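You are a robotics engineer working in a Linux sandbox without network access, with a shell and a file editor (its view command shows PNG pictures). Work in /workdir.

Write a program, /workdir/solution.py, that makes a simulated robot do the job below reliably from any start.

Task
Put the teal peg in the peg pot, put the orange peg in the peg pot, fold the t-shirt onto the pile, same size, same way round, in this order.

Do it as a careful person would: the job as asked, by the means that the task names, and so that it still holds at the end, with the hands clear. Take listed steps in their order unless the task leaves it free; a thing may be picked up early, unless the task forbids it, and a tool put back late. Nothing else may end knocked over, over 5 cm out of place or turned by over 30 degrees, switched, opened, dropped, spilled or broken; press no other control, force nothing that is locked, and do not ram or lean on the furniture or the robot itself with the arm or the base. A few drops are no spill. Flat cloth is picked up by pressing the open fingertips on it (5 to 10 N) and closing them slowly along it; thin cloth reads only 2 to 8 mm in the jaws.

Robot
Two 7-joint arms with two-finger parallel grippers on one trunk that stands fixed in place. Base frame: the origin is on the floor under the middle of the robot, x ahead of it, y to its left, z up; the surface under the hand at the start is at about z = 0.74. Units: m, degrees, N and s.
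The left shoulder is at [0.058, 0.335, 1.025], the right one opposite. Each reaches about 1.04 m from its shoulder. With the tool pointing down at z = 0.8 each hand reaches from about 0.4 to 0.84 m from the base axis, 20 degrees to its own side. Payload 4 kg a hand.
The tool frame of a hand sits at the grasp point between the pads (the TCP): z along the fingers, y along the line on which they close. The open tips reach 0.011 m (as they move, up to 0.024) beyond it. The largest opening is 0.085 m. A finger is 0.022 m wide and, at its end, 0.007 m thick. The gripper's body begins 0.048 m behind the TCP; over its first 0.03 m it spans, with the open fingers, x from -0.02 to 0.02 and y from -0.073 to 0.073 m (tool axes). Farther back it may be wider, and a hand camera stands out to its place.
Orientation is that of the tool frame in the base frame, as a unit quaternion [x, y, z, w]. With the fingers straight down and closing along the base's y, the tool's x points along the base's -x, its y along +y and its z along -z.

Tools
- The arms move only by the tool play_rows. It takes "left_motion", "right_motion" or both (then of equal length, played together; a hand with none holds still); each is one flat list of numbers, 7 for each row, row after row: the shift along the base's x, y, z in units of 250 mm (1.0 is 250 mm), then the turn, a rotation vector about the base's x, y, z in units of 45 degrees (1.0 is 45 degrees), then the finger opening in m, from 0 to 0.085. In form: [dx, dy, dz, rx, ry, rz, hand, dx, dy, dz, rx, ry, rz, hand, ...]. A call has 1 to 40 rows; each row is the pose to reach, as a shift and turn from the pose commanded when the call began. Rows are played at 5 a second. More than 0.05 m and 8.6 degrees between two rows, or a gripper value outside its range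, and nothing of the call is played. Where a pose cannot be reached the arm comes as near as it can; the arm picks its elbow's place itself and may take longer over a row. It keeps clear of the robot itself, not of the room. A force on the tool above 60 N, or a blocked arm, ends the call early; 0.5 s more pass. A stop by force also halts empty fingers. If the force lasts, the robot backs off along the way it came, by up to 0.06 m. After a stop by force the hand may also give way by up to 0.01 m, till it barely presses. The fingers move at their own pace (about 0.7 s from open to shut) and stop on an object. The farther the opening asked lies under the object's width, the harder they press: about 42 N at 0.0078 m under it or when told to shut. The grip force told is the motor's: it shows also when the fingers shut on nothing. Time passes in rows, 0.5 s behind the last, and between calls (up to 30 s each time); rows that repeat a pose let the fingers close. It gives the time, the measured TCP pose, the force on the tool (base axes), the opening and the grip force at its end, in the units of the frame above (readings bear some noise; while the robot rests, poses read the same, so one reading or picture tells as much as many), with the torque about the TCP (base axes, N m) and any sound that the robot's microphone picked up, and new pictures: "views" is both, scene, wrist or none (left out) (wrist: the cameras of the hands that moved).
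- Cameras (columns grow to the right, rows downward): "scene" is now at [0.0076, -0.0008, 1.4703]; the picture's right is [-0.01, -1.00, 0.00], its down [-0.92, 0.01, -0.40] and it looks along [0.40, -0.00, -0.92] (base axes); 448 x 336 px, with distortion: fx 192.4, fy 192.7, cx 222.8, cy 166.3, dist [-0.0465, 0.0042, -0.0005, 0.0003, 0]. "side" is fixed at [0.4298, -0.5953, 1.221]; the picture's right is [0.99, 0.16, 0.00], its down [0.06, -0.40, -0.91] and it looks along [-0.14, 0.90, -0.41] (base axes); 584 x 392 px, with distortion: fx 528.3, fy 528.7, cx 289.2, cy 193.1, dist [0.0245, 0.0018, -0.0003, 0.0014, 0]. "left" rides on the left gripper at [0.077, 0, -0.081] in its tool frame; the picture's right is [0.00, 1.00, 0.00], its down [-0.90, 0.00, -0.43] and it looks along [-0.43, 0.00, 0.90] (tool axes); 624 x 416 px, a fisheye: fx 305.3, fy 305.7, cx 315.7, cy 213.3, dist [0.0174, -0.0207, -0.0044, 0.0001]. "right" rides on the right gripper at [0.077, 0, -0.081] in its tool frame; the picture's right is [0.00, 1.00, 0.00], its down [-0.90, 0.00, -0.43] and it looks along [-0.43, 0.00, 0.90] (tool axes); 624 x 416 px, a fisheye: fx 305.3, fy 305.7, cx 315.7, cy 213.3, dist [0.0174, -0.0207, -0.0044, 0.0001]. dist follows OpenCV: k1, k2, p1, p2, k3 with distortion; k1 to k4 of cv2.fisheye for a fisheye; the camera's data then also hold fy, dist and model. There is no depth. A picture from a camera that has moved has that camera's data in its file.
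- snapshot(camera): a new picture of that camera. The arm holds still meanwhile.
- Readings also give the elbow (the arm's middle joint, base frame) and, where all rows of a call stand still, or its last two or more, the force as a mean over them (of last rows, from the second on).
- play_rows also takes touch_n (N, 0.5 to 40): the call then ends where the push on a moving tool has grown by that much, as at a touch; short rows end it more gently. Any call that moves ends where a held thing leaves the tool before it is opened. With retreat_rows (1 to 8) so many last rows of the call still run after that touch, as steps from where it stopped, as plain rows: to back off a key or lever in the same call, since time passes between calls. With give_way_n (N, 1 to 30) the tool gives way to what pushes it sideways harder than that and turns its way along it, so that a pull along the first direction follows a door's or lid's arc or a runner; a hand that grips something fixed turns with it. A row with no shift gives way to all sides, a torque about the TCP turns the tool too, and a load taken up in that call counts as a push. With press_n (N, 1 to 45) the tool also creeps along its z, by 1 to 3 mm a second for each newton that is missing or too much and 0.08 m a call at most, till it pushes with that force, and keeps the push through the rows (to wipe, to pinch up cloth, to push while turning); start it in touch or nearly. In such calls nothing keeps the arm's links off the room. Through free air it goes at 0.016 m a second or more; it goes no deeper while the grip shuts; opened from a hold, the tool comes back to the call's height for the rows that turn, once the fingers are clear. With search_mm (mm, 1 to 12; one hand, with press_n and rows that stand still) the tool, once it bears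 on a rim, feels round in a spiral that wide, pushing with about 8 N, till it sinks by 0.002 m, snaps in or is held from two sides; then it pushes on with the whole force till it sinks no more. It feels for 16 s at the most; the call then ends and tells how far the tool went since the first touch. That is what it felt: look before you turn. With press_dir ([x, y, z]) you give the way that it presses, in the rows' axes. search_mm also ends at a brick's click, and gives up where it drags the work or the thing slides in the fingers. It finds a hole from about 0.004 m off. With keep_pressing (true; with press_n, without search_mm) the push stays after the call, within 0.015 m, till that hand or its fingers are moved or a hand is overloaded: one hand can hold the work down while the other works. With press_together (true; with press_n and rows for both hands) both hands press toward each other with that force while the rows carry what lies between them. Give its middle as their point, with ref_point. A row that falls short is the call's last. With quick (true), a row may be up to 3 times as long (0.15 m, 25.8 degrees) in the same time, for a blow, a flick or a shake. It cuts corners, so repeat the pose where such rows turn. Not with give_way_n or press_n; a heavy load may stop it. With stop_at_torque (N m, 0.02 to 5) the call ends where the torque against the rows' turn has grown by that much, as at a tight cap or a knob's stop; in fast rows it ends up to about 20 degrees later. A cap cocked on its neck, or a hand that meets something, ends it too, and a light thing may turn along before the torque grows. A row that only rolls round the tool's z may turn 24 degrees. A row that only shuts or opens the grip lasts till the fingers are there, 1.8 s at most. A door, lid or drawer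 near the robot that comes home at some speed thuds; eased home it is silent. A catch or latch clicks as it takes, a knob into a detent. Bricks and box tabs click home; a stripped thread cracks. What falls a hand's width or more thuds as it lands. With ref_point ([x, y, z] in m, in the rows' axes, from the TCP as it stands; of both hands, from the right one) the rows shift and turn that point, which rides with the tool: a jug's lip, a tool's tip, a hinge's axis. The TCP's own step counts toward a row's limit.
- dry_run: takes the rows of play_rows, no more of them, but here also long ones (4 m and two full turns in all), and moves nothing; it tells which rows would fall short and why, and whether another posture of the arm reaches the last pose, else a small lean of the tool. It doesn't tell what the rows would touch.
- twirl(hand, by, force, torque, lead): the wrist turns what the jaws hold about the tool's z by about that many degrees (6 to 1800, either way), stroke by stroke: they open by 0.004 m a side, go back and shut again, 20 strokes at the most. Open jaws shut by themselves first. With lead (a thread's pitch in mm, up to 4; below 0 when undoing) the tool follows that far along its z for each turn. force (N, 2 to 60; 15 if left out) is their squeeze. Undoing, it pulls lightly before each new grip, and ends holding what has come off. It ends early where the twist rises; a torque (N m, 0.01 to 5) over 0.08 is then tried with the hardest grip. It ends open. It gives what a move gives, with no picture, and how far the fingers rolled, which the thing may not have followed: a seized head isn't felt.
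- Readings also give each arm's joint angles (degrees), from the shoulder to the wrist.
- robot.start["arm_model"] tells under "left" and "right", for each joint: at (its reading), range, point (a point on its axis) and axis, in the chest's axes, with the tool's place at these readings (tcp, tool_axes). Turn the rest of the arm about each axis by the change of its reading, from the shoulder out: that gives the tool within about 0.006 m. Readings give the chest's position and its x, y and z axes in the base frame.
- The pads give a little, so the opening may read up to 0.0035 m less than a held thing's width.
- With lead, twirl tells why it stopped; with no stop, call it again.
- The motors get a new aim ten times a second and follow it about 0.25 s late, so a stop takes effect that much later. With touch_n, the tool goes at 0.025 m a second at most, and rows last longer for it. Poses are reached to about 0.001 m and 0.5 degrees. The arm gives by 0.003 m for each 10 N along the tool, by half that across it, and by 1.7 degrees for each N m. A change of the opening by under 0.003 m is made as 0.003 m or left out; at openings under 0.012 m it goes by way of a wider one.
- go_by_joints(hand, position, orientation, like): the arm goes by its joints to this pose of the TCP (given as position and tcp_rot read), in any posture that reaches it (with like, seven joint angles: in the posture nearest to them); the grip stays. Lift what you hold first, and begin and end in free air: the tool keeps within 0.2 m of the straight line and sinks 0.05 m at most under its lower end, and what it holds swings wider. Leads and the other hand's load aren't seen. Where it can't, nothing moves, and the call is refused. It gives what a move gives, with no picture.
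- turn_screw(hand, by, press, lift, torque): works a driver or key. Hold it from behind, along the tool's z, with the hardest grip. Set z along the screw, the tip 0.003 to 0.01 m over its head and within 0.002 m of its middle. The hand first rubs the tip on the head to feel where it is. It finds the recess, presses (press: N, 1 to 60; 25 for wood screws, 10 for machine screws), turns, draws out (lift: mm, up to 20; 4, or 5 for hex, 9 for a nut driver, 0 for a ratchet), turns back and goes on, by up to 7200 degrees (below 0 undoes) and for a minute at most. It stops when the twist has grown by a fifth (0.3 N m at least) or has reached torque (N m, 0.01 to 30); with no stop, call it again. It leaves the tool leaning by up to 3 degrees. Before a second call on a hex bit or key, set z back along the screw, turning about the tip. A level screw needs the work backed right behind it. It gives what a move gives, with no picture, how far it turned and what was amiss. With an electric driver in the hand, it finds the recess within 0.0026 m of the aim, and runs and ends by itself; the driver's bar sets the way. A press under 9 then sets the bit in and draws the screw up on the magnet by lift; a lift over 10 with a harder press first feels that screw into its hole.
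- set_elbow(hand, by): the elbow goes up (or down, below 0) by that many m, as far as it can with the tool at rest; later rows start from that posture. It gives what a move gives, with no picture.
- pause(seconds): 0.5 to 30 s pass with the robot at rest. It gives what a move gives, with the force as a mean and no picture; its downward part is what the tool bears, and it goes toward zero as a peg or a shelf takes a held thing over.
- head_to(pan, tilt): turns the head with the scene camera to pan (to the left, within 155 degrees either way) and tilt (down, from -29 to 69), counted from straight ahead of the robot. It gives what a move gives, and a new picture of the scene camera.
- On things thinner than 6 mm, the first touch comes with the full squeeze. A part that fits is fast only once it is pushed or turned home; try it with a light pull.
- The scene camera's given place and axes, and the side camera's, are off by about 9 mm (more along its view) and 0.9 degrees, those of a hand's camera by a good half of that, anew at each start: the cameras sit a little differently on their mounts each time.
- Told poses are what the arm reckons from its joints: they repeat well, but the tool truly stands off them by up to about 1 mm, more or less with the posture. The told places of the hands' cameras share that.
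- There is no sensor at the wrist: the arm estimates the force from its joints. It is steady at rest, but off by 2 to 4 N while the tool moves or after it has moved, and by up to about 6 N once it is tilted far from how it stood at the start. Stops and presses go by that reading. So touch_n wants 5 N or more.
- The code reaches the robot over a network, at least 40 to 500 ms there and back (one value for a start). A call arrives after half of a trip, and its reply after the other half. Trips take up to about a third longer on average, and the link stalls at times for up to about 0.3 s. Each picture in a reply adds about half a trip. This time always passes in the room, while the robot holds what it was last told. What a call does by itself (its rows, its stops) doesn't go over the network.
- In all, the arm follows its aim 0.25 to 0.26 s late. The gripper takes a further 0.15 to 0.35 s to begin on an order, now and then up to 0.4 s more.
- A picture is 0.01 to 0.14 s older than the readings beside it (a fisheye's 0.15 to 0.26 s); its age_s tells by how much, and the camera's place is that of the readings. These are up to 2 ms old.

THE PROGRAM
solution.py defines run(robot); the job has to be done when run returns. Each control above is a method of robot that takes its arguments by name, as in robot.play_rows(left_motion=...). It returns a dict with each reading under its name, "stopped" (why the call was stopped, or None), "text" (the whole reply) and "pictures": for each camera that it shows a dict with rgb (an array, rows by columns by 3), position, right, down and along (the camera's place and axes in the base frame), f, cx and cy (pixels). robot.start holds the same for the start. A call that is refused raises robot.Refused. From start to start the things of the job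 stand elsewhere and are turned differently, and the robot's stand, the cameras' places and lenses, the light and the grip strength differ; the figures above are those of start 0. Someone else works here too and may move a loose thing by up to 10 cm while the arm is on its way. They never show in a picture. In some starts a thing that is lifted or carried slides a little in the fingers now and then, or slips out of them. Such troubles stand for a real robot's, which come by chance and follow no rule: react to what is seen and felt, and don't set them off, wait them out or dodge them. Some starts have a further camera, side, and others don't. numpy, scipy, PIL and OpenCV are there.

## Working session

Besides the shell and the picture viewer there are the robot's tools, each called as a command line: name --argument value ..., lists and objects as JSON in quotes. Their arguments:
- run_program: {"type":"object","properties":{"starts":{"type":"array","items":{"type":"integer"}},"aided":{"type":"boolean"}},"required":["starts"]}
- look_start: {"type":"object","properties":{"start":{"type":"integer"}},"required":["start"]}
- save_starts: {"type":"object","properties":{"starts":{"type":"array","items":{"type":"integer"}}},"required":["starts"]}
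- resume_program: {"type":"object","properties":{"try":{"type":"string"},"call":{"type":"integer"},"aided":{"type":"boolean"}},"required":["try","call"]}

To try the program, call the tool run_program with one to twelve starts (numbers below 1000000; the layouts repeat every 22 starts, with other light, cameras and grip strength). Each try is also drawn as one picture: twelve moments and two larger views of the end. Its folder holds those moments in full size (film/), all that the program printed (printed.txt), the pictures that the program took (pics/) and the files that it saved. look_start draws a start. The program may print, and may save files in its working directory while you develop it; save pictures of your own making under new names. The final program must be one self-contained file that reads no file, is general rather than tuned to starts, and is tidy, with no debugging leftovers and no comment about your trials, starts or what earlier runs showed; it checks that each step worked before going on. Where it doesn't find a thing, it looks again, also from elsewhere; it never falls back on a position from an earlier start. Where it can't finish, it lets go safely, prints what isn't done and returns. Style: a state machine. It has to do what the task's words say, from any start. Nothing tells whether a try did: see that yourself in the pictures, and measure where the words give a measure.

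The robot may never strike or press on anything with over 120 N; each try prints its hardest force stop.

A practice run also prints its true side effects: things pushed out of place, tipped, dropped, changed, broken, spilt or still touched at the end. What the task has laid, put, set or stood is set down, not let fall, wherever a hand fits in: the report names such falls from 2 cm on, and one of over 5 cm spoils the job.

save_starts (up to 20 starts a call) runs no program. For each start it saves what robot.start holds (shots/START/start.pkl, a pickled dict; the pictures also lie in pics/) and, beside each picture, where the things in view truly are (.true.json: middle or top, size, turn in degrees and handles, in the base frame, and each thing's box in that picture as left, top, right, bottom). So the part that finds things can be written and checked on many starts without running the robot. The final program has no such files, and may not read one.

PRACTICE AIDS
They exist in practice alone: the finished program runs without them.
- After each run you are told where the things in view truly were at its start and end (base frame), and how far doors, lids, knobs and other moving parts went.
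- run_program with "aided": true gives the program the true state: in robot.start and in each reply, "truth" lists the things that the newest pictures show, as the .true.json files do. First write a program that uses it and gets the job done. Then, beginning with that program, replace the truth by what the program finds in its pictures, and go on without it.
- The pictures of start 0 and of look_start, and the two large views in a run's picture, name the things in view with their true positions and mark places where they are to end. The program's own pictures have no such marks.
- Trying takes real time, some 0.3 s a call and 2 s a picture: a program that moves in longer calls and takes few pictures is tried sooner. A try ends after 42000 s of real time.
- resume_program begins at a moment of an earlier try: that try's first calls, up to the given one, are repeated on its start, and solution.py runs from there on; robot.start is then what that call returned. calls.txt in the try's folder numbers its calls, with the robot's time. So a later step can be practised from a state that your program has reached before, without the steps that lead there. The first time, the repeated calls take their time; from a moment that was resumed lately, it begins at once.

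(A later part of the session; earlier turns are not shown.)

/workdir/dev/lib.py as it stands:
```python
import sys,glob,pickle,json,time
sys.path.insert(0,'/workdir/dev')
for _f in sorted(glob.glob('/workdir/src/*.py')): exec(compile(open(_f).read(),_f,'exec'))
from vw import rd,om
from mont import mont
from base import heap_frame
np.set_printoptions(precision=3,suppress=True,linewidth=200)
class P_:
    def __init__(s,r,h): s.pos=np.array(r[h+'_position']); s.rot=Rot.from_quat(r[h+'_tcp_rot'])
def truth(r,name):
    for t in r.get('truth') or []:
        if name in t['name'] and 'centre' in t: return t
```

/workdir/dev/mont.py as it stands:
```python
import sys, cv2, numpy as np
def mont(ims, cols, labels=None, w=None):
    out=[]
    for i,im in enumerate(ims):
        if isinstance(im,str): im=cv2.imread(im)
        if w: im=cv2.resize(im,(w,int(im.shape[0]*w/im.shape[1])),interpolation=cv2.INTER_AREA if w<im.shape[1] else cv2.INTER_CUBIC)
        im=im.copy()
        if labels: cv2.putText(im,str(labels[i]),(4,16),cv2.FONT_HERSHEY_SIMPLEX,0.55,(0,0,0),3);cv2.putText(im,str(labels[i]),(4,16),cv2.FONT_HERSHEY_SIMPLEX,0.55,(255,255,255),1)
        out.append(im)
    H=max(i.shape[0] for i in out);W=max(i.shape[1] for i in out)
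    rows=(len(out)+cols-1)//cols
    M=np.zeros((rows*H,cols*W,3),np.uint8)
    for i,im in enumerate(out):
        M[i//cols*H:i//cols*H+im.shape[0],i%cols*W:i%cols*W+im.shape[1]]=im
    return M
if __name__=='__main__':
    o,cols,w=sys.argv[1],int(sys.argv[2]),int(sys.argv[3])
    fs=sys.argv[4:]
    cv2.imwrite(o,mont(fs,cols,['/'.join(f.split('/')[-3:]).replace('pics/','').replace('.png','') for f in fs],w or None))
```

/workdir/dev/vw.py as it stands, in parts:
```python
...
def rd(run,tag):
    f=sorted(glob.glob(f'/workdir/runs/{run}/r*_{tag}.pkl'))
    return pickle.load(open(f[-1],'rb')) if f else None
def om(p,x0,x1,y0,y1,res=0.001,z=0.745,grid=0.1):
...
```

```bash
cd /workdir; cat src/20_vision.py src/30_things.py
```

```text
# ---------------------------------------------------------------- pictures

TABLE = 0.74
WOOD_TINT = np.array([0.14, -0.26])
FINGER_WIDTH, FINGER_THICKNESS = 0.022, 0.007

# Colours by log(red / green) and log(blue / green), both counted from the table's wood.
COLOURS = {
    "wood": lambda r, b: (abs(r) < 0.075) & (abs(b) < 0.09),
    "yellow": lambda r, b: (b < -0.24) & (r > -0.2) & (r < 0.06 - 0.2 * b),
    "orange": lambda r, b: (b < -0.14) & (r > 0.08 - 0.25 * b) & (r < 0.32 - 0.6 * b),
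    "red": lambda r, b: (r > 0.3) & (b > 0.1),
    "teal": lambda r, b: (r < -0.5) & (b > 0.12) & (b < 0.2 - 0.25 * r),
    "blue": lambda r, b: (r < -0.3) & (b > 0.42) & (r > -0.9),
    "green": lambda r, b: (r < -0.35) & (b < 0.1),
}


@dataclass(frozen=True, eq=False)
class Frame:
    """Level axes: `ahead` points along the angle and `left` a quarter turn further."""
    origin: np.ndarray
    angle: float

    @property
    def ahead(self):
        return unit(self.angle)

    @property
    def left(self):
        return unit(self.angle + 90)

    def point(self, ahead, left):
        return self.origin + np.multiply.outer(ahead, self.ahead) + np.multiply.outer(left, self.left)

    def local(self, points):
        return (np.asarray(points) - self.origin) @ np.array([self.ahead, self.left]).T


@dataclass(frozen=True, eq=False)
class Box:
    """A level rectangle, whose length lies along its frame."""
    frame: Frame
    length: float
    width: float

    @property
    def centre(self):
        return self.frame.origin

    def distance(self, points):
        """How far points lie outside it; below zero for those inside."""
        beyond = abs(self.frame.local(points)) - [self.length / 2, self.width / 2]
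        return np.linalg.norm(np.maximum(beyond, 0), axis=-1) + np.minimum(beyond.max(axis=-1), 0)


class Outline:
    """The closed border of a patch in the base frame, as evenly spaced points."""
    SPACING = 0.001

    def __init__(self, points, hidden):
        ring = np.vstack([points, points[:1]])
        way = np.concatenate([[0], np.cumsum(np.linalg.norm(np.diff(ring, axis=0), axis=1))])
        steps = np.linspace(0, way[-1], max(8, int(way[-1] / self.SPACING)), endpoint=False)
        self.points = np.stack([np.interp(steps, way, ring[:, k]) for k in (0, 1)], -1)
        self.hidden = np.interp(steps, way[:-1], hidden) > 0.5
        self.polygon = self.points.astype(np.float32)
        moments = cv2.moments(self.polygon * 1000)
        self.area = moments["m00"] / 1e6
        self.centre = np.array([moments["m10"], moments["m01"]]) / max(moments["m00"], 1e-9) / 1000

    def holds(self, point):
        return cv2.pointPolygonTest(self.polygon, (float(point[0]), float(point[1])), False) > 0

    def box(self, angle):
        """The box around it that lies along angle."""
        frame = Frame(self.centre, angle)
        local = frame.local(self.points)
        low, high = local.min(axis=0), local.max(axis=0)
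        return Box(Frame(frame.point(*(low + high) / 2), angle), *(high - low))

    def tightest_box(self):
        angle = cv2.minAreaRect(self.polygon)[2]
        return max(self.box(angle), self.box(angle + 90), key=lambda box: box.length)

    def long_axis(self):
        moments = cv2.moments(cv2.convexHull(self.polygon * 1000))
        return math.degrees(math.atan2(2 * moments["mu11"], moments["mu20"] - moments["mu02"])) / 2


class Photo:
    """A picture and its camera.

    offset corrects the camera's place, in the picture's axes. From the row that
    shows the point `fingertips` downward, a hand's picture counts as hidden.
    """

    def __init__(self, picture, offset=np.zeros(3), fingertips=None):
        self.data = picture
        self.axes = np.array([picture["right"], picture["down"], picture["along"]], float)
        self.position = np.array(picture["position"]) + offset @ self.axes
        self.rgb = cv2.GaussianBlur(picture["rgb"].astype(np.float32), (0, 0), 0.7)
        logs = np.log(self.rgb + 4)
        tint = logs[..., [0, 2]] - logs[..., [1]]
        wood = WOOD_TINT
        for spread in (0.14, 0.08, 0.05):
            near = (np.linalg.norm(tint - wood, axis=-1) < spread) & (self.rgb[..., 1] > 70)
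            if near.sum() > 500:
                wood = np.median(tint[near], axis=0)
        self.tint = np.moveaxis(tint - wood, -1, 0)
        self.lit = self.rgb.max(axis=-1) > 40
        rows, columns = np.indices(self.lit.shape)
        self.clear = np.ones_like(self.lit)
        if fingertips is not None:
            self.clear = ((np.hypot(columns - picture["cx"], rows - picture["cy"]) < 1.03 * picture["f"])
                          & (rows < self.project(fingertips)[1] - 5))

    def project(self, points):
        """The pixels at which points of the base frame show."""
        x, y, z = np.moveaxis((np.asarray(points, float) - self.position) @ self.axes.T, -1, 0)
        k = self.data["dist"]
        if self.data["model"] == "fisheye":
            radius = np.hypot(x, y) + 1e-12
            angle = np.minimum(np.arctan2(radius, z), 1.5)
            scale = angle * np.polyval([*k[::-1], 1], angle ** 2) / radius
            u, v = x * scale, y * scale
        else:
            x, y = x / np.maximum(z, 1e-3), y / np.maximum(z, 1e-3)
            square = np.minimum(x * x + y * y, 4.0)
            scale = np.polyval([k[4], k[1], k[0], 1], square)
            u = x * scale + 2 * k[2] * x * y + k[3] * (square + 2 * x * x)
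            v = y * scale + 2 * k[3] * x * y + k[2] * (square + 2 * y * y)
        return np.stack([self.data["f"] * u + self.data["cx"], self.data["fy"] * v + self.data["cy"]], -1)

    def ground(self, pixels, height):
        """Where the lines of sight through pixels meet the level plane at that height."""
        data = self.data
        lens = np.array([[data["f"], 0, data["cx"]], [0, data["fy"], data["cy"]], [0, 0, 1]], float)
        undistort = cv2.fisheye.undistortPoints if data["model"] == "fisheye" else cv2.undistortPoints
        flat = undistort(np.asarray(pixels, float).reshape(-1, 1, 2), lens, np.array(data["dist"], float))[:, 0]
        rays = np.column_stack([np.clip(flat, -10, 10), np.ones(len(flat))]) @ self.axes
        return self.position[:2] + rays[:, :2] * ((height - self.position[2]) / np.minimum(rays[:, 2:], -0.2))

    def mask(self, *colours):
        return self.lit & np.any([COLOURS[colour](*self.tint) for colour in colours], axis=0)

    def outlines(self, colour, height, join=3, trim=1):
        """The patches of a colour, laid on the level plane at that height; the largest first."""
        mask = cv2.morphologyEx((self.mask(colour) & self.clear).astype(np.uint8), cv2.MORPH_CLOSE, disc(join))
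        mask = cv2.morphologyEx(mask, cv2.MORPH_OPEN, disc(trim))
        return trace(mask, self.clear, lambda pixels: self.ground(pixels, height))

    def sample(self, layer, points):
        pixels = self.project(points).astype(np.float32)
        return cv2.remap(layer.astype(np.float32), pixels[..., 0], pixels[..., 1], cv2.INTER_LINEAR) > 0.5


def trace(mask, clear, to_ground):
    """The outlines of a mask's patches; where they border on what isn't clear, they are hidden."""
    blind = cv2.dilate((~clear).astype(np.uint8), disc(5), borderType=cv2.BORDER_CONSTANT, borderValue=1)
    fine = cv2.resize(mask.astype(np.uint8) * 255, None, fx=3, fy=3, interpolation=cv2.INTER_LINEAR) > 100
    found = []
    for border in cv2.findContours(fine.astype(np.uint8), cv2.RETR_EXTERNAL, cv2.CHAIN_APPROX_NONE)[0]:
        if len(border) >= 16:
            columns, rows = border[:, 0].T
            cells = ndimage.gaussian_filter1d((border[:, 0] - 1) / 3, 2, axis=0, mode="wrap")
            found.append(Outline(to_ground(cells), blind[rows // 3, columns // 3]))
    return sorted(found, key=lambda outline: -outline.area)


def disc(size):
    return cv2.getStructuringElement(cv2.MORPH_ELLIPSE, (size, size))


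def mount_offset(picture, pose, opening):
    """How far a hand's camera sits from its told place, judged by the fingertips that it shows.

    Also gives how clearly the faintest edge of the fingertips stands out from what lies behind.
    """
    photo = Photo(picture)
    tip, front = tip_reach(opening), FINGER_WIDTH / 2
    edges = []
    for side in (1, -1):
        inner, outer = side * opening / 2, side * (opening / 2 + FINGER_THICKNESS)
        corners = np.array([[front, outer, tip - 0.008], [front, outer, tip], [front, inner, tip],
                            [-front, inner, tip], [-front, inner, tip - 0.015]])[::side]
        edges += [np.linspace(a, b, 8)[1:-1] for a, b in zip(corners, corners[1:])]
    points = pose.pos + pose.rot.apply(np.concatenate(edges)).reshape(len(edges), -1, 3)
    along = np.diff(photo.project(points[:, [0, -1]]), axis=1)
    outward = along[..., ::-1] * [-1, 1] / np.linalg.norm(along, axis=-1, keepdims=True)
    light = np.log(photo.rgb[..., 0] + 30)

    def contrast(offsets, gap):
        pixels = photo.project(points - (offsets @ photo.axes)[..., None, None, :])
        outside, inside = (ndimage.map_coordinates(light, np.moveaxis((pixels + s * outward)[..., ::-1], -1, 0),
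                                                   order=1, mode="nearest") for s in (gap, -gap))
        return np.clip(outside - inside, -0.4, 0.6).mean(axis=-1)

    best = np.zeros(3)
    for span, count, gap in ((0.016, 33, 3.0), (0.002, 11, 2.0), (0.0006, 7, 1.2)):
        steps = np.linspace(-span, span, count)
        offsets = best + np.stack(np.meshgrid(steps, steps, steps), -1).reshape(-1, 3)
        best = offsets[contrast(offsets, gap).mean(axis=-1).argmax()]
    return best, contrast(best, 3.0).min()


# ---------------------------------------------------------------- the things on the table

PEG_LENGTH, PEG_WIDTH, PEG_MIDDLE = 0.076, 0.022, TABLE + 0.013
POT_FLOOR, POT_RIM = TABLE + 0.010, TABLE + 0.046
PILE_SIDE, PILE_TOP = TABLE + 0.042, TABLE + 0.051
PILE_ROUNDING = 0.011


def find_table(photo):
    """The table's top; its frame looks from the front edge to the back."""
    patches = photo.outlines("wood", TABLE, join=3, trim=7)
    if not patches or patches[0].area < 0.25:
        return None
    hull = cv2.convexHull(patches[0].polygon)[:, 0].astype(float)
    ring = cv2.approxPolyDP(hull.astype(np.float32), 0.012, True)[:, 0].astype(float)
    sides = [(a, b) for a, b in zip(ring, np.roll(ring, -1, axis=0))
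             if unit(heading(b - a) + 90) @ a > 0]
    if not sides:
        return None
    a, b = max(sides, key=lambda side: np.linalg.norm(side[1] - side[0]))
    return patches[0].box(heading(b - a) + 90)


def on_table(outlines, table):
    return [outline for outline in outlines if table.distance(outline.centre) < 0]


def spot(photo, colour, height, table, least_area):
    """The largest patch of that colour on the table."""
    patches = on_table(photo.outlines(colour, height), table)
    return patches[0] if patches and patches[0].area > least_area else None


def find_peg(photo, colour, table):
    for outline in on_table(photo.outlines(colour, PEG_MIDDLE, join=7, trim=2), table):
        box = outline.box(outline.long_axis())
        if not outline.hidden.any() and abs(box.length - PEG_LENGTH) < 0.016 and 0.012 < box.width < 0.04:
            return box
    return None


def find_pot(photo, table):
    outline = spot(photo, "red", POT_RIM, table, 0.004)
    return outline.tightest_box() if outline and not outline.hidden.any() else None


def find_pile(photo, table):
    """The pile's top shirt; its frame looks toward the collar, which lies away from the print."""
    outline = spot(photo, "blue", PILE_SIDE, table, 0.02)
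    if outline is None or outline.hidden.any():
        return None
    box = outline.tightest_box()
    prints = [patch for patch in photo.outlines("red", PILE_TOP) if box.distance(patch.centre) < -0.02]
    if not prints:
        return None
    turn = 180 if box.frame.local(prints[0].centre)[0] > 0 else 0
    return Box(Frame(box.centre, wrap(box.frame.angle + turn)), box.length + PILE_ROUNDING, box.width + PILE_ROUNDING)
```

```bash
cd /workdir; cat e3.py; cat dbg.py lib.py kin.py
```

```text
cat: e3.py: No such file or directory
cat: dbg.py: No such file or directory
cat: lib.py: No such file or directory
cat: kin.py: No such file or directory
```

```bash
cd /workdir; ls dev tmp | head -120; cat dev/e3.py; cat dev/dbg.py dev/lib.py dev/kin.py
```

```text
dev:
base.py
dbg.py
e1.py
e2.py
e3.py
fake.py
kin.py
lib.py
mont.py
v1.py
v2.py
v3.py
vw.py

tmp:
a.png
acc.py
cal.py
col.py
fit.py
ikdata.pkl
m1.png
m2.png
o.py
o.txt
start0
start13
start19
start2
start24
start28
start29
start30
start6
start7
start8
start9
sv.py
LAY = {0: (0.20, -0.06), 2: (0.29, -0.15), 6: (0.18, -0.05), 7: (0.28, -0.13), 8: (0.23, -0.09), 19: (0.23, -0.10), 13: (0.33, -0.13), 9: (0.38, -0.14)}
VAR = {  # mode, shoulder closing, opening, inset, preload
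 2: ('down', 'x', 0.04, 0.015, -0.001), 6: ('down', 'x', 0.04, 0.012, 0.002), 7: ('down', 'y', 0.04, 0.015, -0.001), 8: ('down', 'x', 0.03, 0.008, -0.003),
 19: ('up', 'x', 0.04, 0.015, 0.001), 0: ('up', 'x', 0.05, 0.02, 0.001), 24: ('up', 'y', 0.04, 0.015, 0.001), 28: ('up', 'y', 0.03, 0.015, 0.001),
 29: ('up', 'x', 0.03, 0.015, 0.001), 30: ('up', 'x', 0.04, 0.006, 0.001), 13: ('up', 'y', 0.04, 0.015, 0.002), 9: ('up', 'y', 0.04, 0.015, 0.001)}
def run(robot):
    A = Arms(robot); n = start_no(); front, yc = LAY[n % 22]; mode, cl, w2, inset, pre = VAR[n]
    Z2 = np.zeros(2)
    S = robot.start; note(S, 'start'); print({h: A.pose[h].yaw for h in HANDS})
    F, a = heap_frame(thing(S, 'yellow')); c = F(0, 0, 0)
    pot = thing(S, 'peg pot'); pc = np.array(pot['centre'])
    def both(f): return {h: f(h) for h in HANDS}
    # survey
    r = A.move(both(lambda h: A.in_air(h, [0.42, SIDE[h] * 0.25 + yc * .5, 1.06], A.pose[h].yaw, OPEN)))
    r = A.move(both(lambda h: A.pose[h].but(yaw=180 + 90 * np.sign(A.pose[h].yaw - 180))), views='wrist'); note(r, 'sv1')
    r = A.move(both(lambda h: A.pose[h].but(yaw=180)), views='wrist'); note(r, 'sv2')
    r = A.move({'left': A.in_air('left', [pc[0] - 0.08, pc[1], 1.0], 180, OPEN, (15, 0)), 'right': A.in_air('right', [c[0] - 0.03, c[1] - 0.02, 1.02], 180, OPEN, (15, 0))}, views='wrist'); note(r, 'sv3')
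    r = A.move({'left': A.in_air('left', [0.35, 0.5, 1.05], 180, OPEN), 'right': A.in_air('right', [c[0] - 0.0, yc - 0.38, 1.02], 180, OPEN, (15, 0))}, views='wrist'); note(r, 'sv4')
    r = A.move({'right': A.in_air('right', [0.35, -0.55, 1.05], 180, OPEN)}); note(r, 'park')
    r = robot.head_to(pan=heading(c), tilt=55); note(r, 'head'); print(r['left_joint angles'], r['right_joint angles'])
    if n in (2, 6):
        for dz in (0, 0.0005, 0.001, 0.002, 0.005):
            p = A.pose['left']; t = A.reading['time_s']
            r = A.play([{'left': p.moved(UP * dz * k).but(grip=OPEN - 0.02 * k)} for k in (1, 2, 3)]); r = A.reading; print('grip test', dz, r['time_s'] - t, r['left_gripper_width']); t = r['time_s']
            r = A.move({'left': p}); print('   back', r['time_s'] - t, r['left_gripper_width'])
        p = A.pose['left']
        for g in (0.04, 0.0, 0.0, 0.04, OPEN):
            t = r['time_s']; r = A.move({'left': p.but(grip=g)}); print('single', g, r['time_s'] - t, r['left_gripper_width'])
    # pegs
    for k, name in enumerate(('teal', 'orange')):
        h = 'left'; t = thing(S, name); p = np.array(t['centre'])
        mid = 180 + A.bearing(h, p); yaw = mid + wrap(t['yaw'] - mid, 180)
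        g = Pose(at(p, max(p[2] - 0.005, 0.743) + 0.024), yaw, Z2, 0.045)
        r = A.move({h: g.moved(UP * 0.12)}, views='wrist'); note(r, name + ' above')
        r = A.move({h: g, 'step': 0.03}, {h: g.but(grip=0.0)}); note(r, 'peg grip')
        ya = pot['yaw'] + (0 if n % 2 else 90); mid = 180 + A.bearing(h, pc); yaw = mid + wrap(ya - mid, 180)
        q = Pose(at(pc[:2] + unit(yaw + 90) * (0.015 if n % 2 else 0.02) * (1 - 2 * k), 0.75 + 0.024 + 0.008), yaw, Z2, 0.0)
        r = A.move({h: A.pose[h].moved(UP * 0.1)}, {h: q.moved(UP * 0.08)}, views='wrist'); note(r, name + ' over pot')
        r = A.move({h: q.moved(UP * 0.03)}); r = A.move({h: q}, touch_n=8); note(r, 'in pot')
        wd = A.width(h) + 0.009
        r = A.move({h: A.pose[h].but(grip=wd)}, {h: A.pose[h].but(grip=wd).moved(UP * 0.1)}, views='wrist'); note(r, name + ' left')
    # sleeves
    w = 0.04
    def pinch(P, w, pre, tag):
        G = {h: Pose(at(P[h][0], 0.74 + 0.002 + tip_reach(w) - pre), P[h][1], Z2, w) for h in HANDS}
        for h in HANDS:
            lean = 0
            while not A.reaches(h, G[h]) and lean < 40:
                lean += 2; d = unit(G[h].yaw); d = d * np.sign(d @ unit(A.bearing(h, G[h].pos)))
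                G[h] = G[h].but(lean=d * lean); G[h] = G[h].but(pos=at(P[h][0], 0.742 - pre + 0.011 * math.sin(math.radians(lean))) - G[h].fingers * tip_reach(w))
        r = A.move(both(lambda h: G[h].moved(UP * 0.14)), views='wrist'); note(r, tag + ' above')
        r = A.move(both(lambda h: G[h].moved(UP * 0.015)), both(lambda h: G[h]), both(lambda h: G[h].but(grip=0.0))); note(r, tag + ' shut')
    r = A.move({'left': A.pose['left'].moved(UP * 0.08)})
    pinch({'left': (F(-0.008, 0.095, 0), a + 20 + 270), 'right': (F(0.038, -0.092, 0), a + 45 + 90)}, w, 0.0015, 'sleeve')
    def hold(x, z, half, grip=0.0, yaw=None, lean=(0, 0)):
        return both(lambda h: A.in_air(h, [x, yc + SIDE[h] * half, z], (180 + 90 * SIDE[h]) if yaw is None else yaw[h], grip, lean))
    xs = max(front + 0.05, 0.33)
    half = 0.212
    if mode == 'down':
        x1 = xs + 0.11
        r = A.move(hold(x1 + 0.2, 1.1, 0.17), hold(x1 + 0.36, 1.11, half), views='scene'); note(r, 'hang')
        r = A.move(hold(x1 + 0.03, 0.79, half), hold(x1, 0.772, half)); note(r, 'laid')
    else:
        x1 = front + 0.02
        x1 = max(x1, 0.33); x2 = x1 + 0.27
        r = A.move(hold(x1 + 0.05, 1.1, 0.17), hold(x1, 1.11, half), views='scene'); note(r, 'hang')
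        r = A.move(hold(x2, 0.89, half), hold(x2 - 0.01, 0.865, half), hold(x2 - 0.12, 0.772, half), step=0.04); note(r, 'laid')
    r = A.move(both(lambda h: A.pose[h].but(grip=0.04)), both(lambda h: A.pose[h].but(grip=0.04).moved(np.array([0, SIDE[h] * 0.03, 0.06]))),
               both(lambda h: A.in_air(h, [0.55, yc + SIDE[h] * 0.26, 1.0], A.pose[h].yaw, 0.04)), views='both'); note(r, 'lay1')
    s = thing(r, 'yellow'); U = np.array(s['own_corners'][2:])[:, :2]; N = np.array(s['neck'])[:2]
    lat = U[1] - U[0]; lat /= np.linalg.norm(lat); fw = np.array([lat[1], -lat[0]]); b = heading(fw)
    yaw = both(lambda h: b + (180 + 90 * SIDE[h] + 12 * SIDE[h] if cl == 'x' else 180 + 12 * SIDE[h]))
    pinch(both(lambda h: (N + lat * SIDE[h] * 0.10 - fw * inset, yaw[h])), w2, pre, 'shoulder')
    yaw = both(lambda h: 180 + (90 * SIDE[h] if cl == 'x' else 0))
    r = A.move(both(lambda h: A.in_air(h, A.pose[h].pos + [0, 0, 0.2], yaw[h], 0)), hold(xs + 0.35, 1.21, 0.095, yaw=yaw), hold(xs + 0.46, 1.22, 0.095, yaw=yaw), views='both'); note(r, 'hang2')
    r = A.move(hold(xs + 0.24, 1.01, 0.095, yaw=yaw), hold(xs + 0.03, 0.795, 0.095, yaw=yaw), hold(xs, 0.77, 0.095, yaw=yaw)); note(r, 'laid2')
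    r = A.move(both(lambda h: A.pose[h].but(grip=0.045)), both(lambda h: A.pose[h].but(grip=0.045).moved(np.array([-0.02, 0, 0.06]))),
               both(lambda h: A.in_air(h, [xs + 0.12, yc + SIDE[h] * 0.27, 1.05], A.pose[h].yaw, 0.045)), views='both'); note(r, 'lay2')
    r = robot.pause(seconds=1.0); note(r, 'pause')
    r = robot.pause(seconds=1.0); note(r, 'pause')


import time, os, re, sys, pickle
T0 = time.time()
def start_no():
    return int(re.search(r"start(\d+)", os.getcwd()).group(1))
def thing(r, name):
    for t in r.get("truth", []) or []:
        if name in t["name"] and 'top' not in t: return t
def heap_frame(s):
    c = np.array(s['centre']); d = np.array(s['own_corners'][3]) - s['own_corners'][2]
    a = np.degrees(np.arctan2(d[1], d[0])) - 95.8
    R = Rot.from_euler('z', a, degrees=True)
    return (lambda x, y, z: np.array([c[0], c[1], 0]) + R.apply([x, y, z])), a
NOTE = [0]
def note(r, tag):
    s = thing(r, 'yellow')
    if 'time_s' in r:
        print(f"[+{time.time()-T0:.0f}] {tag} t", r["time_s"], "stop", r["stopped"], *[f"| {h[0]} {r[h+'_position']} F{r[h+'_wrist_force']} w{r[h+'_gripper_width']} g{r[h+'_grasp_force']}" for h in HANDS])
    for l in r['text'].split('\n'):
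        if 'reach' in l or 'sound' in l or 'short' in l or 'clear' in l: print('     !', l)
    if s and r.get('pictures'): print('      own', s['own_corners'], 'neck', s['neck'], 'open', s['lies_open'], 'top', s['top_z'])
    if r.get('pictures'):
        NOTE[0] += 1
        pickle.dump(r, open(f'r{NOTE[0]:02d}_{tag.replace(" ","_")}.pkl', 'wb'))
    sys.stdout.flush()
import sys,glob,pickle,json,time
sys.path.insert(0,'/workdir/dev')
for _f in sorted(glob.glob('/workdir/src/*.py')): exec(compile(open(_f).read(),_f,'exec'))
from vw import rd,om
from mont import mont
from base import heap_frame
np.set_printoptions(precision=3,suppress=True,linewidth=200)
class P_:
    def __init__(s,r,h): s.pos=np.array(r[h+'_position']); s.rot=Rot.from_quat(r[h+'_tcp_rot'])
def truth(r,name):
    for t in r.get('truth') or []:
        if name in t['name'] and 'centre' in t: return t
import numpy as np
from scipy.spatial.transform import Rotation as Rot
def rod(a,t):
    K=np.array([[0,-a[2],a[1]],[a[2],0,-a[0]],[-a[1],a[0],0]]);return np.eye(3)+np.sin(t)*K+(1-np.cos(t))*K@K
class Kin:
    def __init__(s,start,hand):
        m=start['arm_model'][hand];s.q0=np.radians(m['at']);s.P=np.array(m['point'])+start['chest position'];s.A=np.array(m['axis']);s.A/=np.linalg.norm(s.A,axis=1)[:,None]
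        s.t=np.array(m['tcp'])+start['chest position'];s.R=Rot.from_matrix(np.array(m['tool_axes']).T).as_matrix();s.lim=np.radians(m['range'])
    def fk(s,q):
        R=np.eye(3);t=np.zeros(3);P=[];A=[]
        for i in range(7):
            P.append(R@s.P[i]+t);A.append(R@s.A[i])
            Ri=rod(s.A[i],q[i]-s.q0[i]);t=t+R@(s.P[i]-Ri@s.P[i]);R=R@Ri
        p=R@s.t+t;P=np.array(P);A=np.array(A)
        return p,R@s.R,np.vstack([np.cross(A,p-P).T,A.T]),P
    def step(s,q,p,R,W=None,null=None,iters=8):
        W=np.ones(7) if W is None else W
        for k in range(iters):
            c,Rc,J,_=s.fk(q);e=np.r_[p-c,Rot.from_matrix(R@Rc.T).as_rotvec()]
            if np.abs(e).max()<2e-4 and k>0: break
            w=W.copy()
            for _ in range(3):
                Jp=(w[:,None]*J.T)@np.linalg.inv(J@(w[:,None]*J.T)+1e-4*np.eye(6))
                dq=Jp@e
                if null is not None: dq=dq+(np.eye(7)-Jp@J)@null(q,k)
                bad=((q+dq<s.lim[:,0])|(q+dq>s.lim[:,1]))&(w>1e-5)
                if not bad.any():break
                w[bad]=1e-6
            q=np.clip(q+dq*min(1,0.3/max(1e-9,np.abs(dq).max())),s.lim[:,0],s.lim[:,1])
        c,Rc,J,_=s.fk(q)
        return q,np.linalg.norm(p-c),np.degrees(Rot.from_matrix(R@Rc.T).magnitude())
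```

View /workdir/start0/pics/000_scene.png

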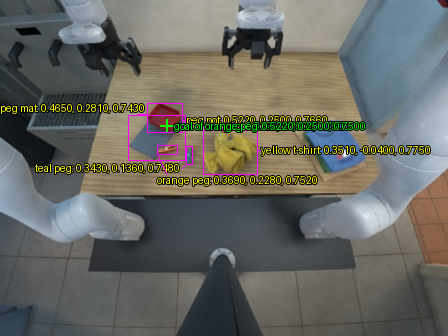

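```bash
cd /workdir; cat dev/vw.py dev/mont.py dev/base.py dev/fake.py; ls runs/006_start19 runs/006_start19/film; cat shots/0/pics/000_scene.true.json | head -150 | tr -d ' \n'
```

```text
import sys,json,pickle,glob;sys.path.insert(0,'/workdir/dev')
from base import project
import numpy as np,cv2
from mont import mont
def rd(run,tag):
    f=sorted(glob.glob(f'/workdir/runs/{run}/r*_{tag}.pkl'))
    return pickle.load(open(f[-1],'rb')) if f else None
def om(p,x0,x1,y0,y1,res=0.001,z=0.745,grid=0.1):
    xs=np.arange(x1,x0,-res);ys=np.arange(y1,y0,-res)
    X,Y=np.meshgrid(xs,ys,indexing='ij')
    uv=project(p,np.stack([X,Y,np.full_like(X,z)],-1)).astype(np.float32)
    im=cv2.remap(np.ascontiguousarray(p['rgb'][...,::-1]),uv[...,0],uv[...,1],cv2.INTER_CUBIC)
    if grid:
      for x in np.arange(0,1.3,grid):
        for y in np.arange(-1,1,grid): cv2.drawMarker(im,(int((y1-y)/res),int((x1-x)/res)),(255,0,0),0,5)
    return im
import sys, cv2, numpy as np
def mont(ims, cols, labels=None, w=None):
    out=[]
    for i,im in enumerate(ims):
        if isinstance(im,str): im=cv2.imread(im)
        if w: im=cv2.resize(im,(w,int(im.shape[0]*w/im.shape[1])),interpolation=cv2.INTER_AREA if w<im.shape[1] else cv2.INTER_CUBIC)
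        im=im.copy()
        if labels: cv2.putText(im,str(labels[i]),(4,16),cv2.FONT_HERSHEY_SIMPLEX,0.55,(0,0,0),3);cv2.putText(im,str(labels[i]),(4,16),cv2.FONT_HERSHEY_SIMPLEX,0.55,(255,255,255),1)
        out.append(im)
    H=max(i.shape[0] for i in out);W=max(i.shape[1] for i in out)
    rows=(len(out)+cols-1)//cols
    M=np.zeros((rows*H,cols*W,3),np.uint8)
    for i,im in enumerate(out):
        M[i//cols*H:i//cols*H+im.shape[0],i%cols*W:i%cols*W+im.shape[1]]=im
    return M
if __name__=='__main__':
    o,cols,w=sys.argv[1],int(sys.argv[2]),int(sys.argv[3])
    fs=sys.argv[4:]
    cv2.imwrite(o,mont(fs,cols,['/'.join(f.split('/')[-3:]).replace('pics/','').replace('.png','') for f in fs],w or None))
import math, time
import numpy as np
import cv2
from scipy.spatial.transform import Rotation as Rot, Slerp

HANDS = ("left", "right")
DOWN = Rot.from_quat([0, 1, 0, 0])


def down(yaw=0.0):
    return Rot.from_euler("z", yaw, degrees=True) * DOWN


class Arms:
    def __init__(self, robot):
        self.robot = robot
        self.last = robot.start
        self.pos = {h: np.array(robot.start[h + "_position"], float) for h in HANDS}
        self.rot = {h: Rot.from_quat(robot.start[h + "_tcp_rot"]) for h in HANDS}
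        self.grip = {h: 0.085 if robot.start[h + "_gripper_width"] > 0.08 else (0.0 if robot.start[h + "_grasp_force"] > 10 else robot.start[h + "_gripper_width"]) for h in HANDS}

    def sync(self, h):
        self.pos[h] = np.array(self.last[h + "_position"], float)
        self.rot[h] = Rot.from_quat(self.last[h + "_tcp_rot"])

    def play(self, paths, **kw):
        """paths: hand -> list of (pos, rot, grip), one per row."""
        n = max(len(p) for p in paths.values())
        paths = {h: list(p) + [p[-1]] * (n - len(p)) for h, p in paths.items()}
        views = kw.pop("views", None)
        for a in range(0, n, 40):
            args = dict(kw)
            if views and a + 40 >= n:
                args["views"] = views
            for h, p in paths.items():
                rows = []
                for pos, rot, g in p[a:a + 40]:
                    rows += list((pos - self.pos[h]) / 0.25) + list((rot * self.rot[h].inv()).as_rotvec(degrees=True) / 45) + [g]
                args[h + "_motion"] = [float(v) for v in rows]
            r = self.last = self.robot.play_rows(**args)
            for h, p in paths.items():
                self.pos[h], self.rot[h], self.grip[h] = p[min(a + 40, n) - 1]
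                err = np.linalg.norm(self.pos[h] - r[h + "_position"])
                if r["stopped"] or "press_n" in kw or err > 0.01:
                    self.sync(h)
            if r["stopped"]:
                break
        return r

    def go(self, step=0.04, turn=7.5, hold=0, rows=1, **kw):
        goals = {h: kw.pop(h) for h in HANDS if h in kw}
        n = rows
        full = {}
        for h, g in goals.items():
            g = list(g) + [None] * (3 - len(g))
            p = self.pos[h] if g[0] is None else np.array(g[0], float)
            R = self.rot[h] if g[1] is None else g[1]
            w = self.grip[h] if g[2] is None else g[2]
            full[h] = (p, R, w)
            n = max(n, math.ceil(np.linalg.norm(p - self.pos[h]) / step), math.ceil(np.degrees((R * self.rot[h].inv()).magnitude()) / turn))
        paths = {}
        for h, (p, R, w) in full.items():
            rv = (R * self.rot[h].inv()).as_rotvec()
            paths[h] = [(self.pos[h] + (p - self.pos[h]) * t, Rot.from_rotvec(rv * t) * self.rot[h], self.grip[h] + (w - self.grip[h]) * t) for t in np.arange(1, n + 1) / n]
            paths[h] += [paths[h][-1]] * hold
        return self.play(paths, **kw)


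def shirt(r):
    for t in r.get("truth", []) or []:
        if "t-shirt" in t["name"] and "folded" not in t["name"]:
            return t


def brief(r, tag=""):
    print(tag, "t", r["time_s"], "stop", r["stopped"], *[f"| {h[0]} {r[h+'_position']} F{r[h+'_wrist_force']} w{r[h+'_gripper_width']} g{r[h+'_grasp_force']}" for h in HANDS])


def project(pic, pts):
    pts = np.asarray(pts, float)
    d = pts - np.asarray(pic["position"])
    x, y, z = d @ np.asarray(pic["right"]), d @ np.asarray(pic["down"]), d @ np.asarray(pic["along"])
    k = pic["dist"]
    if pic["model"] == "fisheye":
        r = np.hypot(x, y) + 1e-12
        t = np.arctan2(r, z)
        s = t * (1 + k[0] * t**2 + k[1] * t**4 + k[2] * t**6 + k[3] * t**8) / r
        u, v = x * s, y * s
    else:
        z = np.maximum(z, 1e-3)
        x, y = x / z, y / z
        r2 = np.minimum(x * x + y * y, 4.0)
        s = 1 + k[0] * r2 + k[1] * r2**2 + k[4] * r2**3
        u = x * s + 2 * k[2] * x * y + k[3] * (r2 + 2 * x * x)
        v = y * s + k[2] * (r2 + 2 * y * y) + 2 * k[3] * x * y
    return np.stack([pic["f"] * u + pic["cx"], pic["fy"] * v + pic["cy"]], -1)


def start_no():
    import os, re
    return int(re.search(r"start(\d+)", os.getcwd()).group(1))


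def heap_frame(s):
    c = np.array(s['centre']); d = np.array(s['own_corners'][3]) - s['own_corners'][2]
    a = np.degrees(np.arctan2(d[1], d[0])) - 95.8
    R = Rot.from_euler('z', a, degrees=True)
    return (lambda x, y, z: np.array([c[0], c[1], 0]) + R.apply([x, y, z])), a


def tip(w):
    return 0.011 + math.sqrt(0.0575**2 - (w / 2 - 0.0055)**2) - 0.044


T0 = time.time()
def note(r, tag):
    s = shirt(r)
    brief(r, f"[{time.strftime('%H:%M:%S')} +{time.time()-T0:.0f}] {tag}")
    for l in r['text'].split('\n'):
        if 'reach' in l or 'sound' in l or 'short' in l: print('     !', l)
    if s: print('      own', s['own_corners'], 'neck', s['neck'], 'open', s['lies_open'], 'top', s['top_z'])
    import sys; sys.stdout.flush()
# kinematic stand-in to catch coding errors and row-limit violations before a slow try
import sys,pickle,json,os,runpy,copy,numpy as np
from scipy.spatial.transform import Rotation as Rot
class Fake:
    class Refused(Exception): pass
    def __init__(s,n):
        s.start=pickle.load(open(f'/workdir/shots/{n}/start.pkl','rb'))
        T=[]
        for c in ('scene','left','right'): T+=json.load(open(f'/workdir/shots/{n}/pics/000_{c}.true.json'))['things']
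        s.start['truth']=T; s.r=copy.copy(s.start); s.r['text']=''
    def play_rows(s,**k):
        s.r=copy.copy(s.r);n=0
        for h in('left','right'):
            if h+'_motion' not in k: continue
            R=np.array(k[h+'_motion']).reshape(-1,7);n=len(R);assert 1<=n<=40
            p=np.zeros(3);q=Rot.identity();q0=Rot.from_quat(s.r[h+'_tcp_rot'])
            for row in R:
                p2=row[:3]*.25;q2=Rot.from_rotvec(row[3:6]*45,degrees=True)
                d=np.linalg.norm(p2-p);a=np.degrees((q2*q.inv()).magnitude())
                assert d<=0.0501 and (a<=8.6 or (d<1e-5 and a<24)),(d,a)
                p,q=p2,q2
            s.r[h+'_position']=list(np.round(s.r[h+'_position']+p,4));s.r[h+'_position']=[float(v) for v in s.r[h+'_position']];s.r[h+'_tcp_rot']=list((q*q0).as_quat());s.r[h+'_gripper_width']=max(R[-1,6],0.004)
        s.r['time_s']=round(s.r['time_s']+0.8+0.2*n,1);s.r['pictures']=s.start['pictures'] if k.get('views') else {}
        return s.r
    def head_to(s,**k): return s.r
    def pause(s,**k): return s.r
if __name__=='__main__':
  for n in sys.argv[1:]:
    os.makedirs(f'/workdir/tmp/start{n}',exist_ok=True);os.chdir(f'/workdir/tmp/start{n}')
    runpy.run_path('/workdir/solution.py')['run'](Fake(int(n)))
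runs/006_start19:
calls.txt
film
film.png
pics
printed.txt
r01_start.pkl
r02_sv1.pkl
r03_sv2.pkl
r04_sv3.pkl
r05_sv4.pkl
r06_head.pkl
r07_teal_above.pkl
r08_teal_over_pot.pkl
r09_teal_left.pkl
r10_orange_above.pkl
r11_orange_over_pot.pkl
r12_orange_left.pkl
r13_sleeve_above.pkl
r14_hang.pkl
r15_lay1.pkl
r16_shoulder_above.pkl
r17_hang2.pkl
r18_lay2.pkl
solution.py

runs/006_start19/film:
00_0s.png
01_6s.png
02_14s.png
03_20s.png
04_26s.png
05_38s.png
06_43s.png
07_57s.png
08_64s.png
09_69s.png
10_82s.png
11_86s.png
{"time_s":0.0,"things":[{"name":"tealpeg","centre":[0.343,0.136,0.748],"size":[0.076,0.022,0.017],"yaw":-1.0,"tilt":0,"foot_top_z":[0.74,0.757],"box":[186,146,192,164]},{"name":"pegpot","top":[0.522,0.25,0.75],"size":[0.11,0.09],"yaw":-118.0},{"name":"orangepeg","centre":[0.369,0.228,0.752],"size":[0.076,0.022,0.017],"yaw":-71.0,"tilt":6,"foot_top_z":[0.74,0.764],"box":[157,145,177,154]},{"name":"yellowt-shirt","centre":[0.351,-0.04,0.775],"corners":[[0.262,-0.049,0.742],[0.388,-0.15,0.751],[0.461,-0.008,0.741],[0.331,0.073,0.742]],"top_z":0.858,"own_corners":[[0.305,-0.037,0.743],[0.344,-0.051,0.741],[0.383,-0.119,0.741],[0.351,0.065,0.741]],"lies_open":0.21,"neck":[0.406,-0.036,0.746],"box":[203,130,257,174]},{"name":"pegpot","centre":[0.522,0.25,0.766],"size":[0.12,0.1,0.04],"yaw":-118.0,"tilt":0,"foot_top_z":[0.746,0.786],"box":[147,103,182,132]},{"name":"pegmat","centre":[0.465,0.281,0.743],"size":[0.14,0.24,0.006],"yaw":-118.0,"tilt":0,"foot_top_z":[0.74,0.746],"box":[128,115,185,160]}]}
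```

```bash
cd /workdir; cat > tmp/v.py <<'EOF'
import sys; sys.path.insert(0,'dev')
from lib import *
ims=[];lab=[]
for n in (19,0,29,13):
    for tag in ('lay1','lay2'):
        r=rd(f'006_start{n}',tag)
        s=truth(r,'yellow')
        print(n,tag,s and s['own_corners'],s and s['neck'],s and s['lies_open'])
        c=np.array(s['centre'])
        for cam in ('scene','left','right'):
            if cam in r['pictures']:
                ims.append(om(r['pictures'][cam],c[0]-0.32,c[0]+0.32,c[1]-0.32,c[1]+0.32,0.0025));lab.append(f'{n} {tag} {cam}')
cv2.imwrite('tmp/a.png',mont(ims,6,lab))
EOF
python3 tmp/v.py; grep -n "" runs/006_start19/printed.txt | tail -30 | cut -c1-260
```

```text
19 lay1 [[0.345, 0.039, 0.744], [0.368, -0.25, 0.743], [0.481, -0.288, 0.756], [0.489, 0.122, 0.744]] [0.587, -0.109, 0.742] 0.53
19 lay2 [[0.68, 0.052, 0.742], [0.712, -0.218, 0.748], [0.415, -0.315, 0.753], [0.416, 0.11, 0.751]] [0.298, -0.098, 0.742] 0.85
0 lay1 [[0.305, -0.037, 0.743], [0.344, -0.051, 0.741], [0.383, -0.119, 0.741], [0.351, 0.065, 0.741]] [0.406, -0.036, 0.746] 0.21
0 lay2 [[0.305, -0.037, 0.743], [0.344, -0.051, 0.741], [0.383, -0.119, 0.741], [0.351, 0.065, 0.741]] [0.406, -0.036, 0.746] 0.21
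29 lay1 [[0.405, -0.124, 0.743], [0.445, -0.137, 0.741], [0.485, -0.204, 0.741], [0.449, -0.021, 0.741]] [0.506, -0.12, 0.746] 0.2
29 lay2 [[0.405, -0.124, 0.743], [0.445, -0.137, 0.741], [0.485, -0.204, 0.741], [0.449, -0.021, 0.741]] [0.506, -0.12, 0.746] 0.2
13 lay1 [[0.374, -0.012, 0.747], [0.393, -0.276, 0.742], [0.5, -0.321, 0.757], [0.512, 0.079, 0.752]] [0.613, -0.134, 0.742] 0.53
13 lay2 [[0.726, 0.011, 0.742], [0.677, -0.239, 0.742], [0.449, -0.221, 0.755], [0.426, 0.021, 0.747]] [0.307, -0.075, 0.727] 0.81
20:      own [[0.412, -0.233, 0.743], [0.453, -0.23, 0.741], [0.516, -0.277, 0.741], [0.412, -0.122, 0.741]] neck [0.504, -0.191, 0.747] open 0.2 top 0.858
21:[+132] in pot t 27.9 stop None | l [0.5717, 0.1967, 0.782] F[-0.9, -0.3, -2.2] w0.0187 g21.4 | r [0.3499, -0.55, 1.0504] F[-1.8, 0.1, 0.6] w0.0853 g0.0
22:[+140] teal left t 29.8 stop None | l [0.5723, 0.1963, 0.8827] F[-0.4, -0.4, 0.0] w0.0275 g0.1 | r [0.35, -0.55, 1.0504] F[-1.7, 0.5, 0.3] w0.0853 g0.0
23:      own [[0.412, -0.233, 0.743], [0.453, -0.23, 0.741], [0.516, -0.277, 0.741], [0.412, -0.122, 0.741]] neck [0.504, -0.191, 0.747] open 0.2 top 0.858
24:[+147] orange above t 32.2 stop None | l [0.3109, 0.1355, 0.8872] F[-0.9, 0.2, 0.8] w0.0449 g0.1 | r [0.3501, -0.55, 1.0504] F[-1.6, -1.0, 0.6] w0.0853 g0.1
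25:      own [[0.412, -0.233, 0.743], [0.453, -0.23, 0.741], [0.516, -0.277, 0.741], [0.412, -0.122, 0.741]] neck [0.504, -0.191, 0.747] open 0.2 top 0.858
26:[+158] peg grip t 35.0 stop None | l [0.3109, 0.1353, 0.7673] F[-0.5, -1.2, 1.1] w0.0187 g21.5 | r [0.3499, -0.5501, 1.0504] F[-1.5, -0.6, 0.2] w0.0853 g0.0
27:[+173] orange over pot t 38.0 stop None | l [0.6017, 0.196, 0.8618] F[-0.6, -1.1, 1.0] w0.0187 g22.0 | r [0.3498, -0.5501, 1.0504] F[-0.9, 0.5, -0.6] w0.0853 g0.0
28:      own [[0.412, -0.233, 0.743], [0.453, -0.23, 0.741], [0.516, -0.277, 0.741], [0.412, -0.122, 0.741]] neck [0.504, -0.191, 0.747] open 0.2 top 0.858
29:[+186] in pot t 41.1 stop None | l [0.6015, 0.1959, 0.7817] F[0.0, 0.1, -0.8] w0.0187 g21.9 | r [0.35, -0.55, 1.0504] F[-1.0, -0.2, -1.2] w0.0853 g0.0
30:[+196] orange left t 43.1 stop None | l [0.6018, 0.1957, 0.8826] F[-0.1, -0.3, 0.9] w0.0275 g0.2 | r [0.35, -0.55, 1.0504] F[-0.2, -0.2, -0.8] w0.0853 g0.0
31:      own [[0.412, -0.233, 0.743], [0.453, -0.23, 0.741], [0.516, -0.277, 0.741], [0.412, -0.122, 0.741]] neck [0.504, -0.191, 0.747] open 0.2 top 0.858
32:[+225] sleeve above t 51.2 stop None | l [0.4026, -0.1366, 0.9031] F[-0.1, 0.0, 0.4] w0.0394 g0.1 | r [0.5314, -0.2803, 0.9028] F[-1.7, 0.1, 0.4] w0.0401 g0.0
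33:      own [[0.412, -0.233, 0.743], [0.453, -0.23, 0.741], [0.516, -0.277, 0.741], [0.412, -0.122, 0.741]] neck [0.504, -0.191, 0.747] open 0.2 top 0.858
34:[+329] sleeve shut t 54.1 stop None | l [0.4031, -0.1381, 0.7658] F[0.5, -1.0, 5.1] w0.0041 g22.2 | r [0.5328, -0.2792, 0.7665] F[0.1, 0.4, 6.6] w0.0041 g21.8
35:[+494] hang t 57.0 stop None | l [0.3296, 0.1122, 1.1095] F[1.5, -0.7, -0.3] w0.0041 g22.2 | r [0.33, -0.312, 1.1105] F[-0.4, 1.8, -0.4] w0.0041 g21.7
36:      own [[0.31, 0.03, 0.776], [0.344, -0.249, 0.796], [0.33, -0.291, 1.094], [0.33, 0.121, 1.087]] neck [0.377, -0.102, 0.988] open 0.21 top 1.104
37:[+642] laid t 60.8 stop None | l [0.4795, 0.1124, 0.772] F[-1.3, 0.2, -0.9] w0.0041 g22.0 | r [0.4794, -0.3119, 0.7724] F[0.3, 0.2, -0.1] w0.0041 g21.9
38:[+718] lay1 t 63.7 stop None | l [0.5498, 0.16, 1.001] F[-0.3, -0.9, 0.5] w0.0401 g0.0 | r [0.5496, -0.3602, 1.0006] F[-1.4, 0.0, -0.2] w0.0401 g0.2
39:      own [[0.345, 0.039, 0.744], [0.368, -0.25, 0.743], [0.481, -0.288, 0.756], [0.489, 0.122, 0.744]] neck [0.587, -0.109, 0.742] open 0.53 top 0.777
40:[+727] shoulder above t 65.9 stop None | l [0.5738, -0.0089, 0.9037] F[0.7, 0.2, 1.2] w0.0401 g0.0 | r [0.57, -0.2083, 0.9037] F[-1.4, -1.0, 0.5] w0.0401 g0.1
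41:      own [[0.345, 0.039, 0.744], [0.368, -0.25, 0.743], [0.481, -0.288, 0.756], [0.489, 0.122, 0.744]] neck [0.587, -0.109, 0.742] open 0.53 top 0.777
42:[+797] shoulder shut t 68.8 stop None | l [0.5741, -0.0088, 0.7659] F[-0.9, -1.3, 5.5] w0.002 g21.8 | r [0.571, -0.2071, 0.7698] F[-3.4, 0.1, 13.4] w0.0024 g21.8
43:[+962] hang2 t 73.2 stop None | l [0.7892, -0.0053, 1.219] F[-2.2, 1.6, -0.9] w0.002 g22.0 | r [0.7899, -0.1953, 1.2202] F[-1.5, -1.0, -1.5] w0.0024 g22.0
44:      own [[0.751, 0.025, 0.8], [0.739, -0.224, 0.809], [0.808, -0.236, 1.082], [0.848, 0.035, 1.072]] neck [0.83, -0.096, 1.191] open 0.14 top 1.225
45:[+1075] laid2 t 77.5 stop None | l [0.3299, -0.0049, 0.7692] F[0.5, 0.0, 4.3] w0.002 g22.3 | r [0.3301, -0.195, 0.7714] F[0.0, -0.8, 3.6] w0.0024 g21.9
46:[+1165] lay2 t 82.2 stop None | l [0.4495, 0.1705, 1.0499] F[-0.9, -1.8, -0.2] w0.0452 g0.0 | r [0.4501, -0.37, 1.0504] F[-2.5, 1.4, -0.8] w0.0449 g0.0
47:      own [[0.68, 0.052, 0.742], [0.712, -0.218, 0.748], [0.415, -0.315, 0.753], [0.416, 0.11, 0.751]] neck [0.298, -0.098, 0.742] open 0.85 top 0.771
48:[+1169] pause t 84.2 stop None | l [0.4494, 0.1699, 1.049] F[0.7, -0.8, 0.4] w0.0452 g0.1 | r [0.4501, -0.3702, 1.0501] F[-2.5, 1.4, -0.9] w0.0449 g0.1
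49:[+1174] pause t 85.9 stop None | l [0.4494, 0.17, 1.049] F[0.8, -0.8, 0.3] w0.0452 g0.0 | r [0.4501, -0.3702, 1.0501] F[-2.4, 1.4, -0.9] w0.0449 g0.0
```

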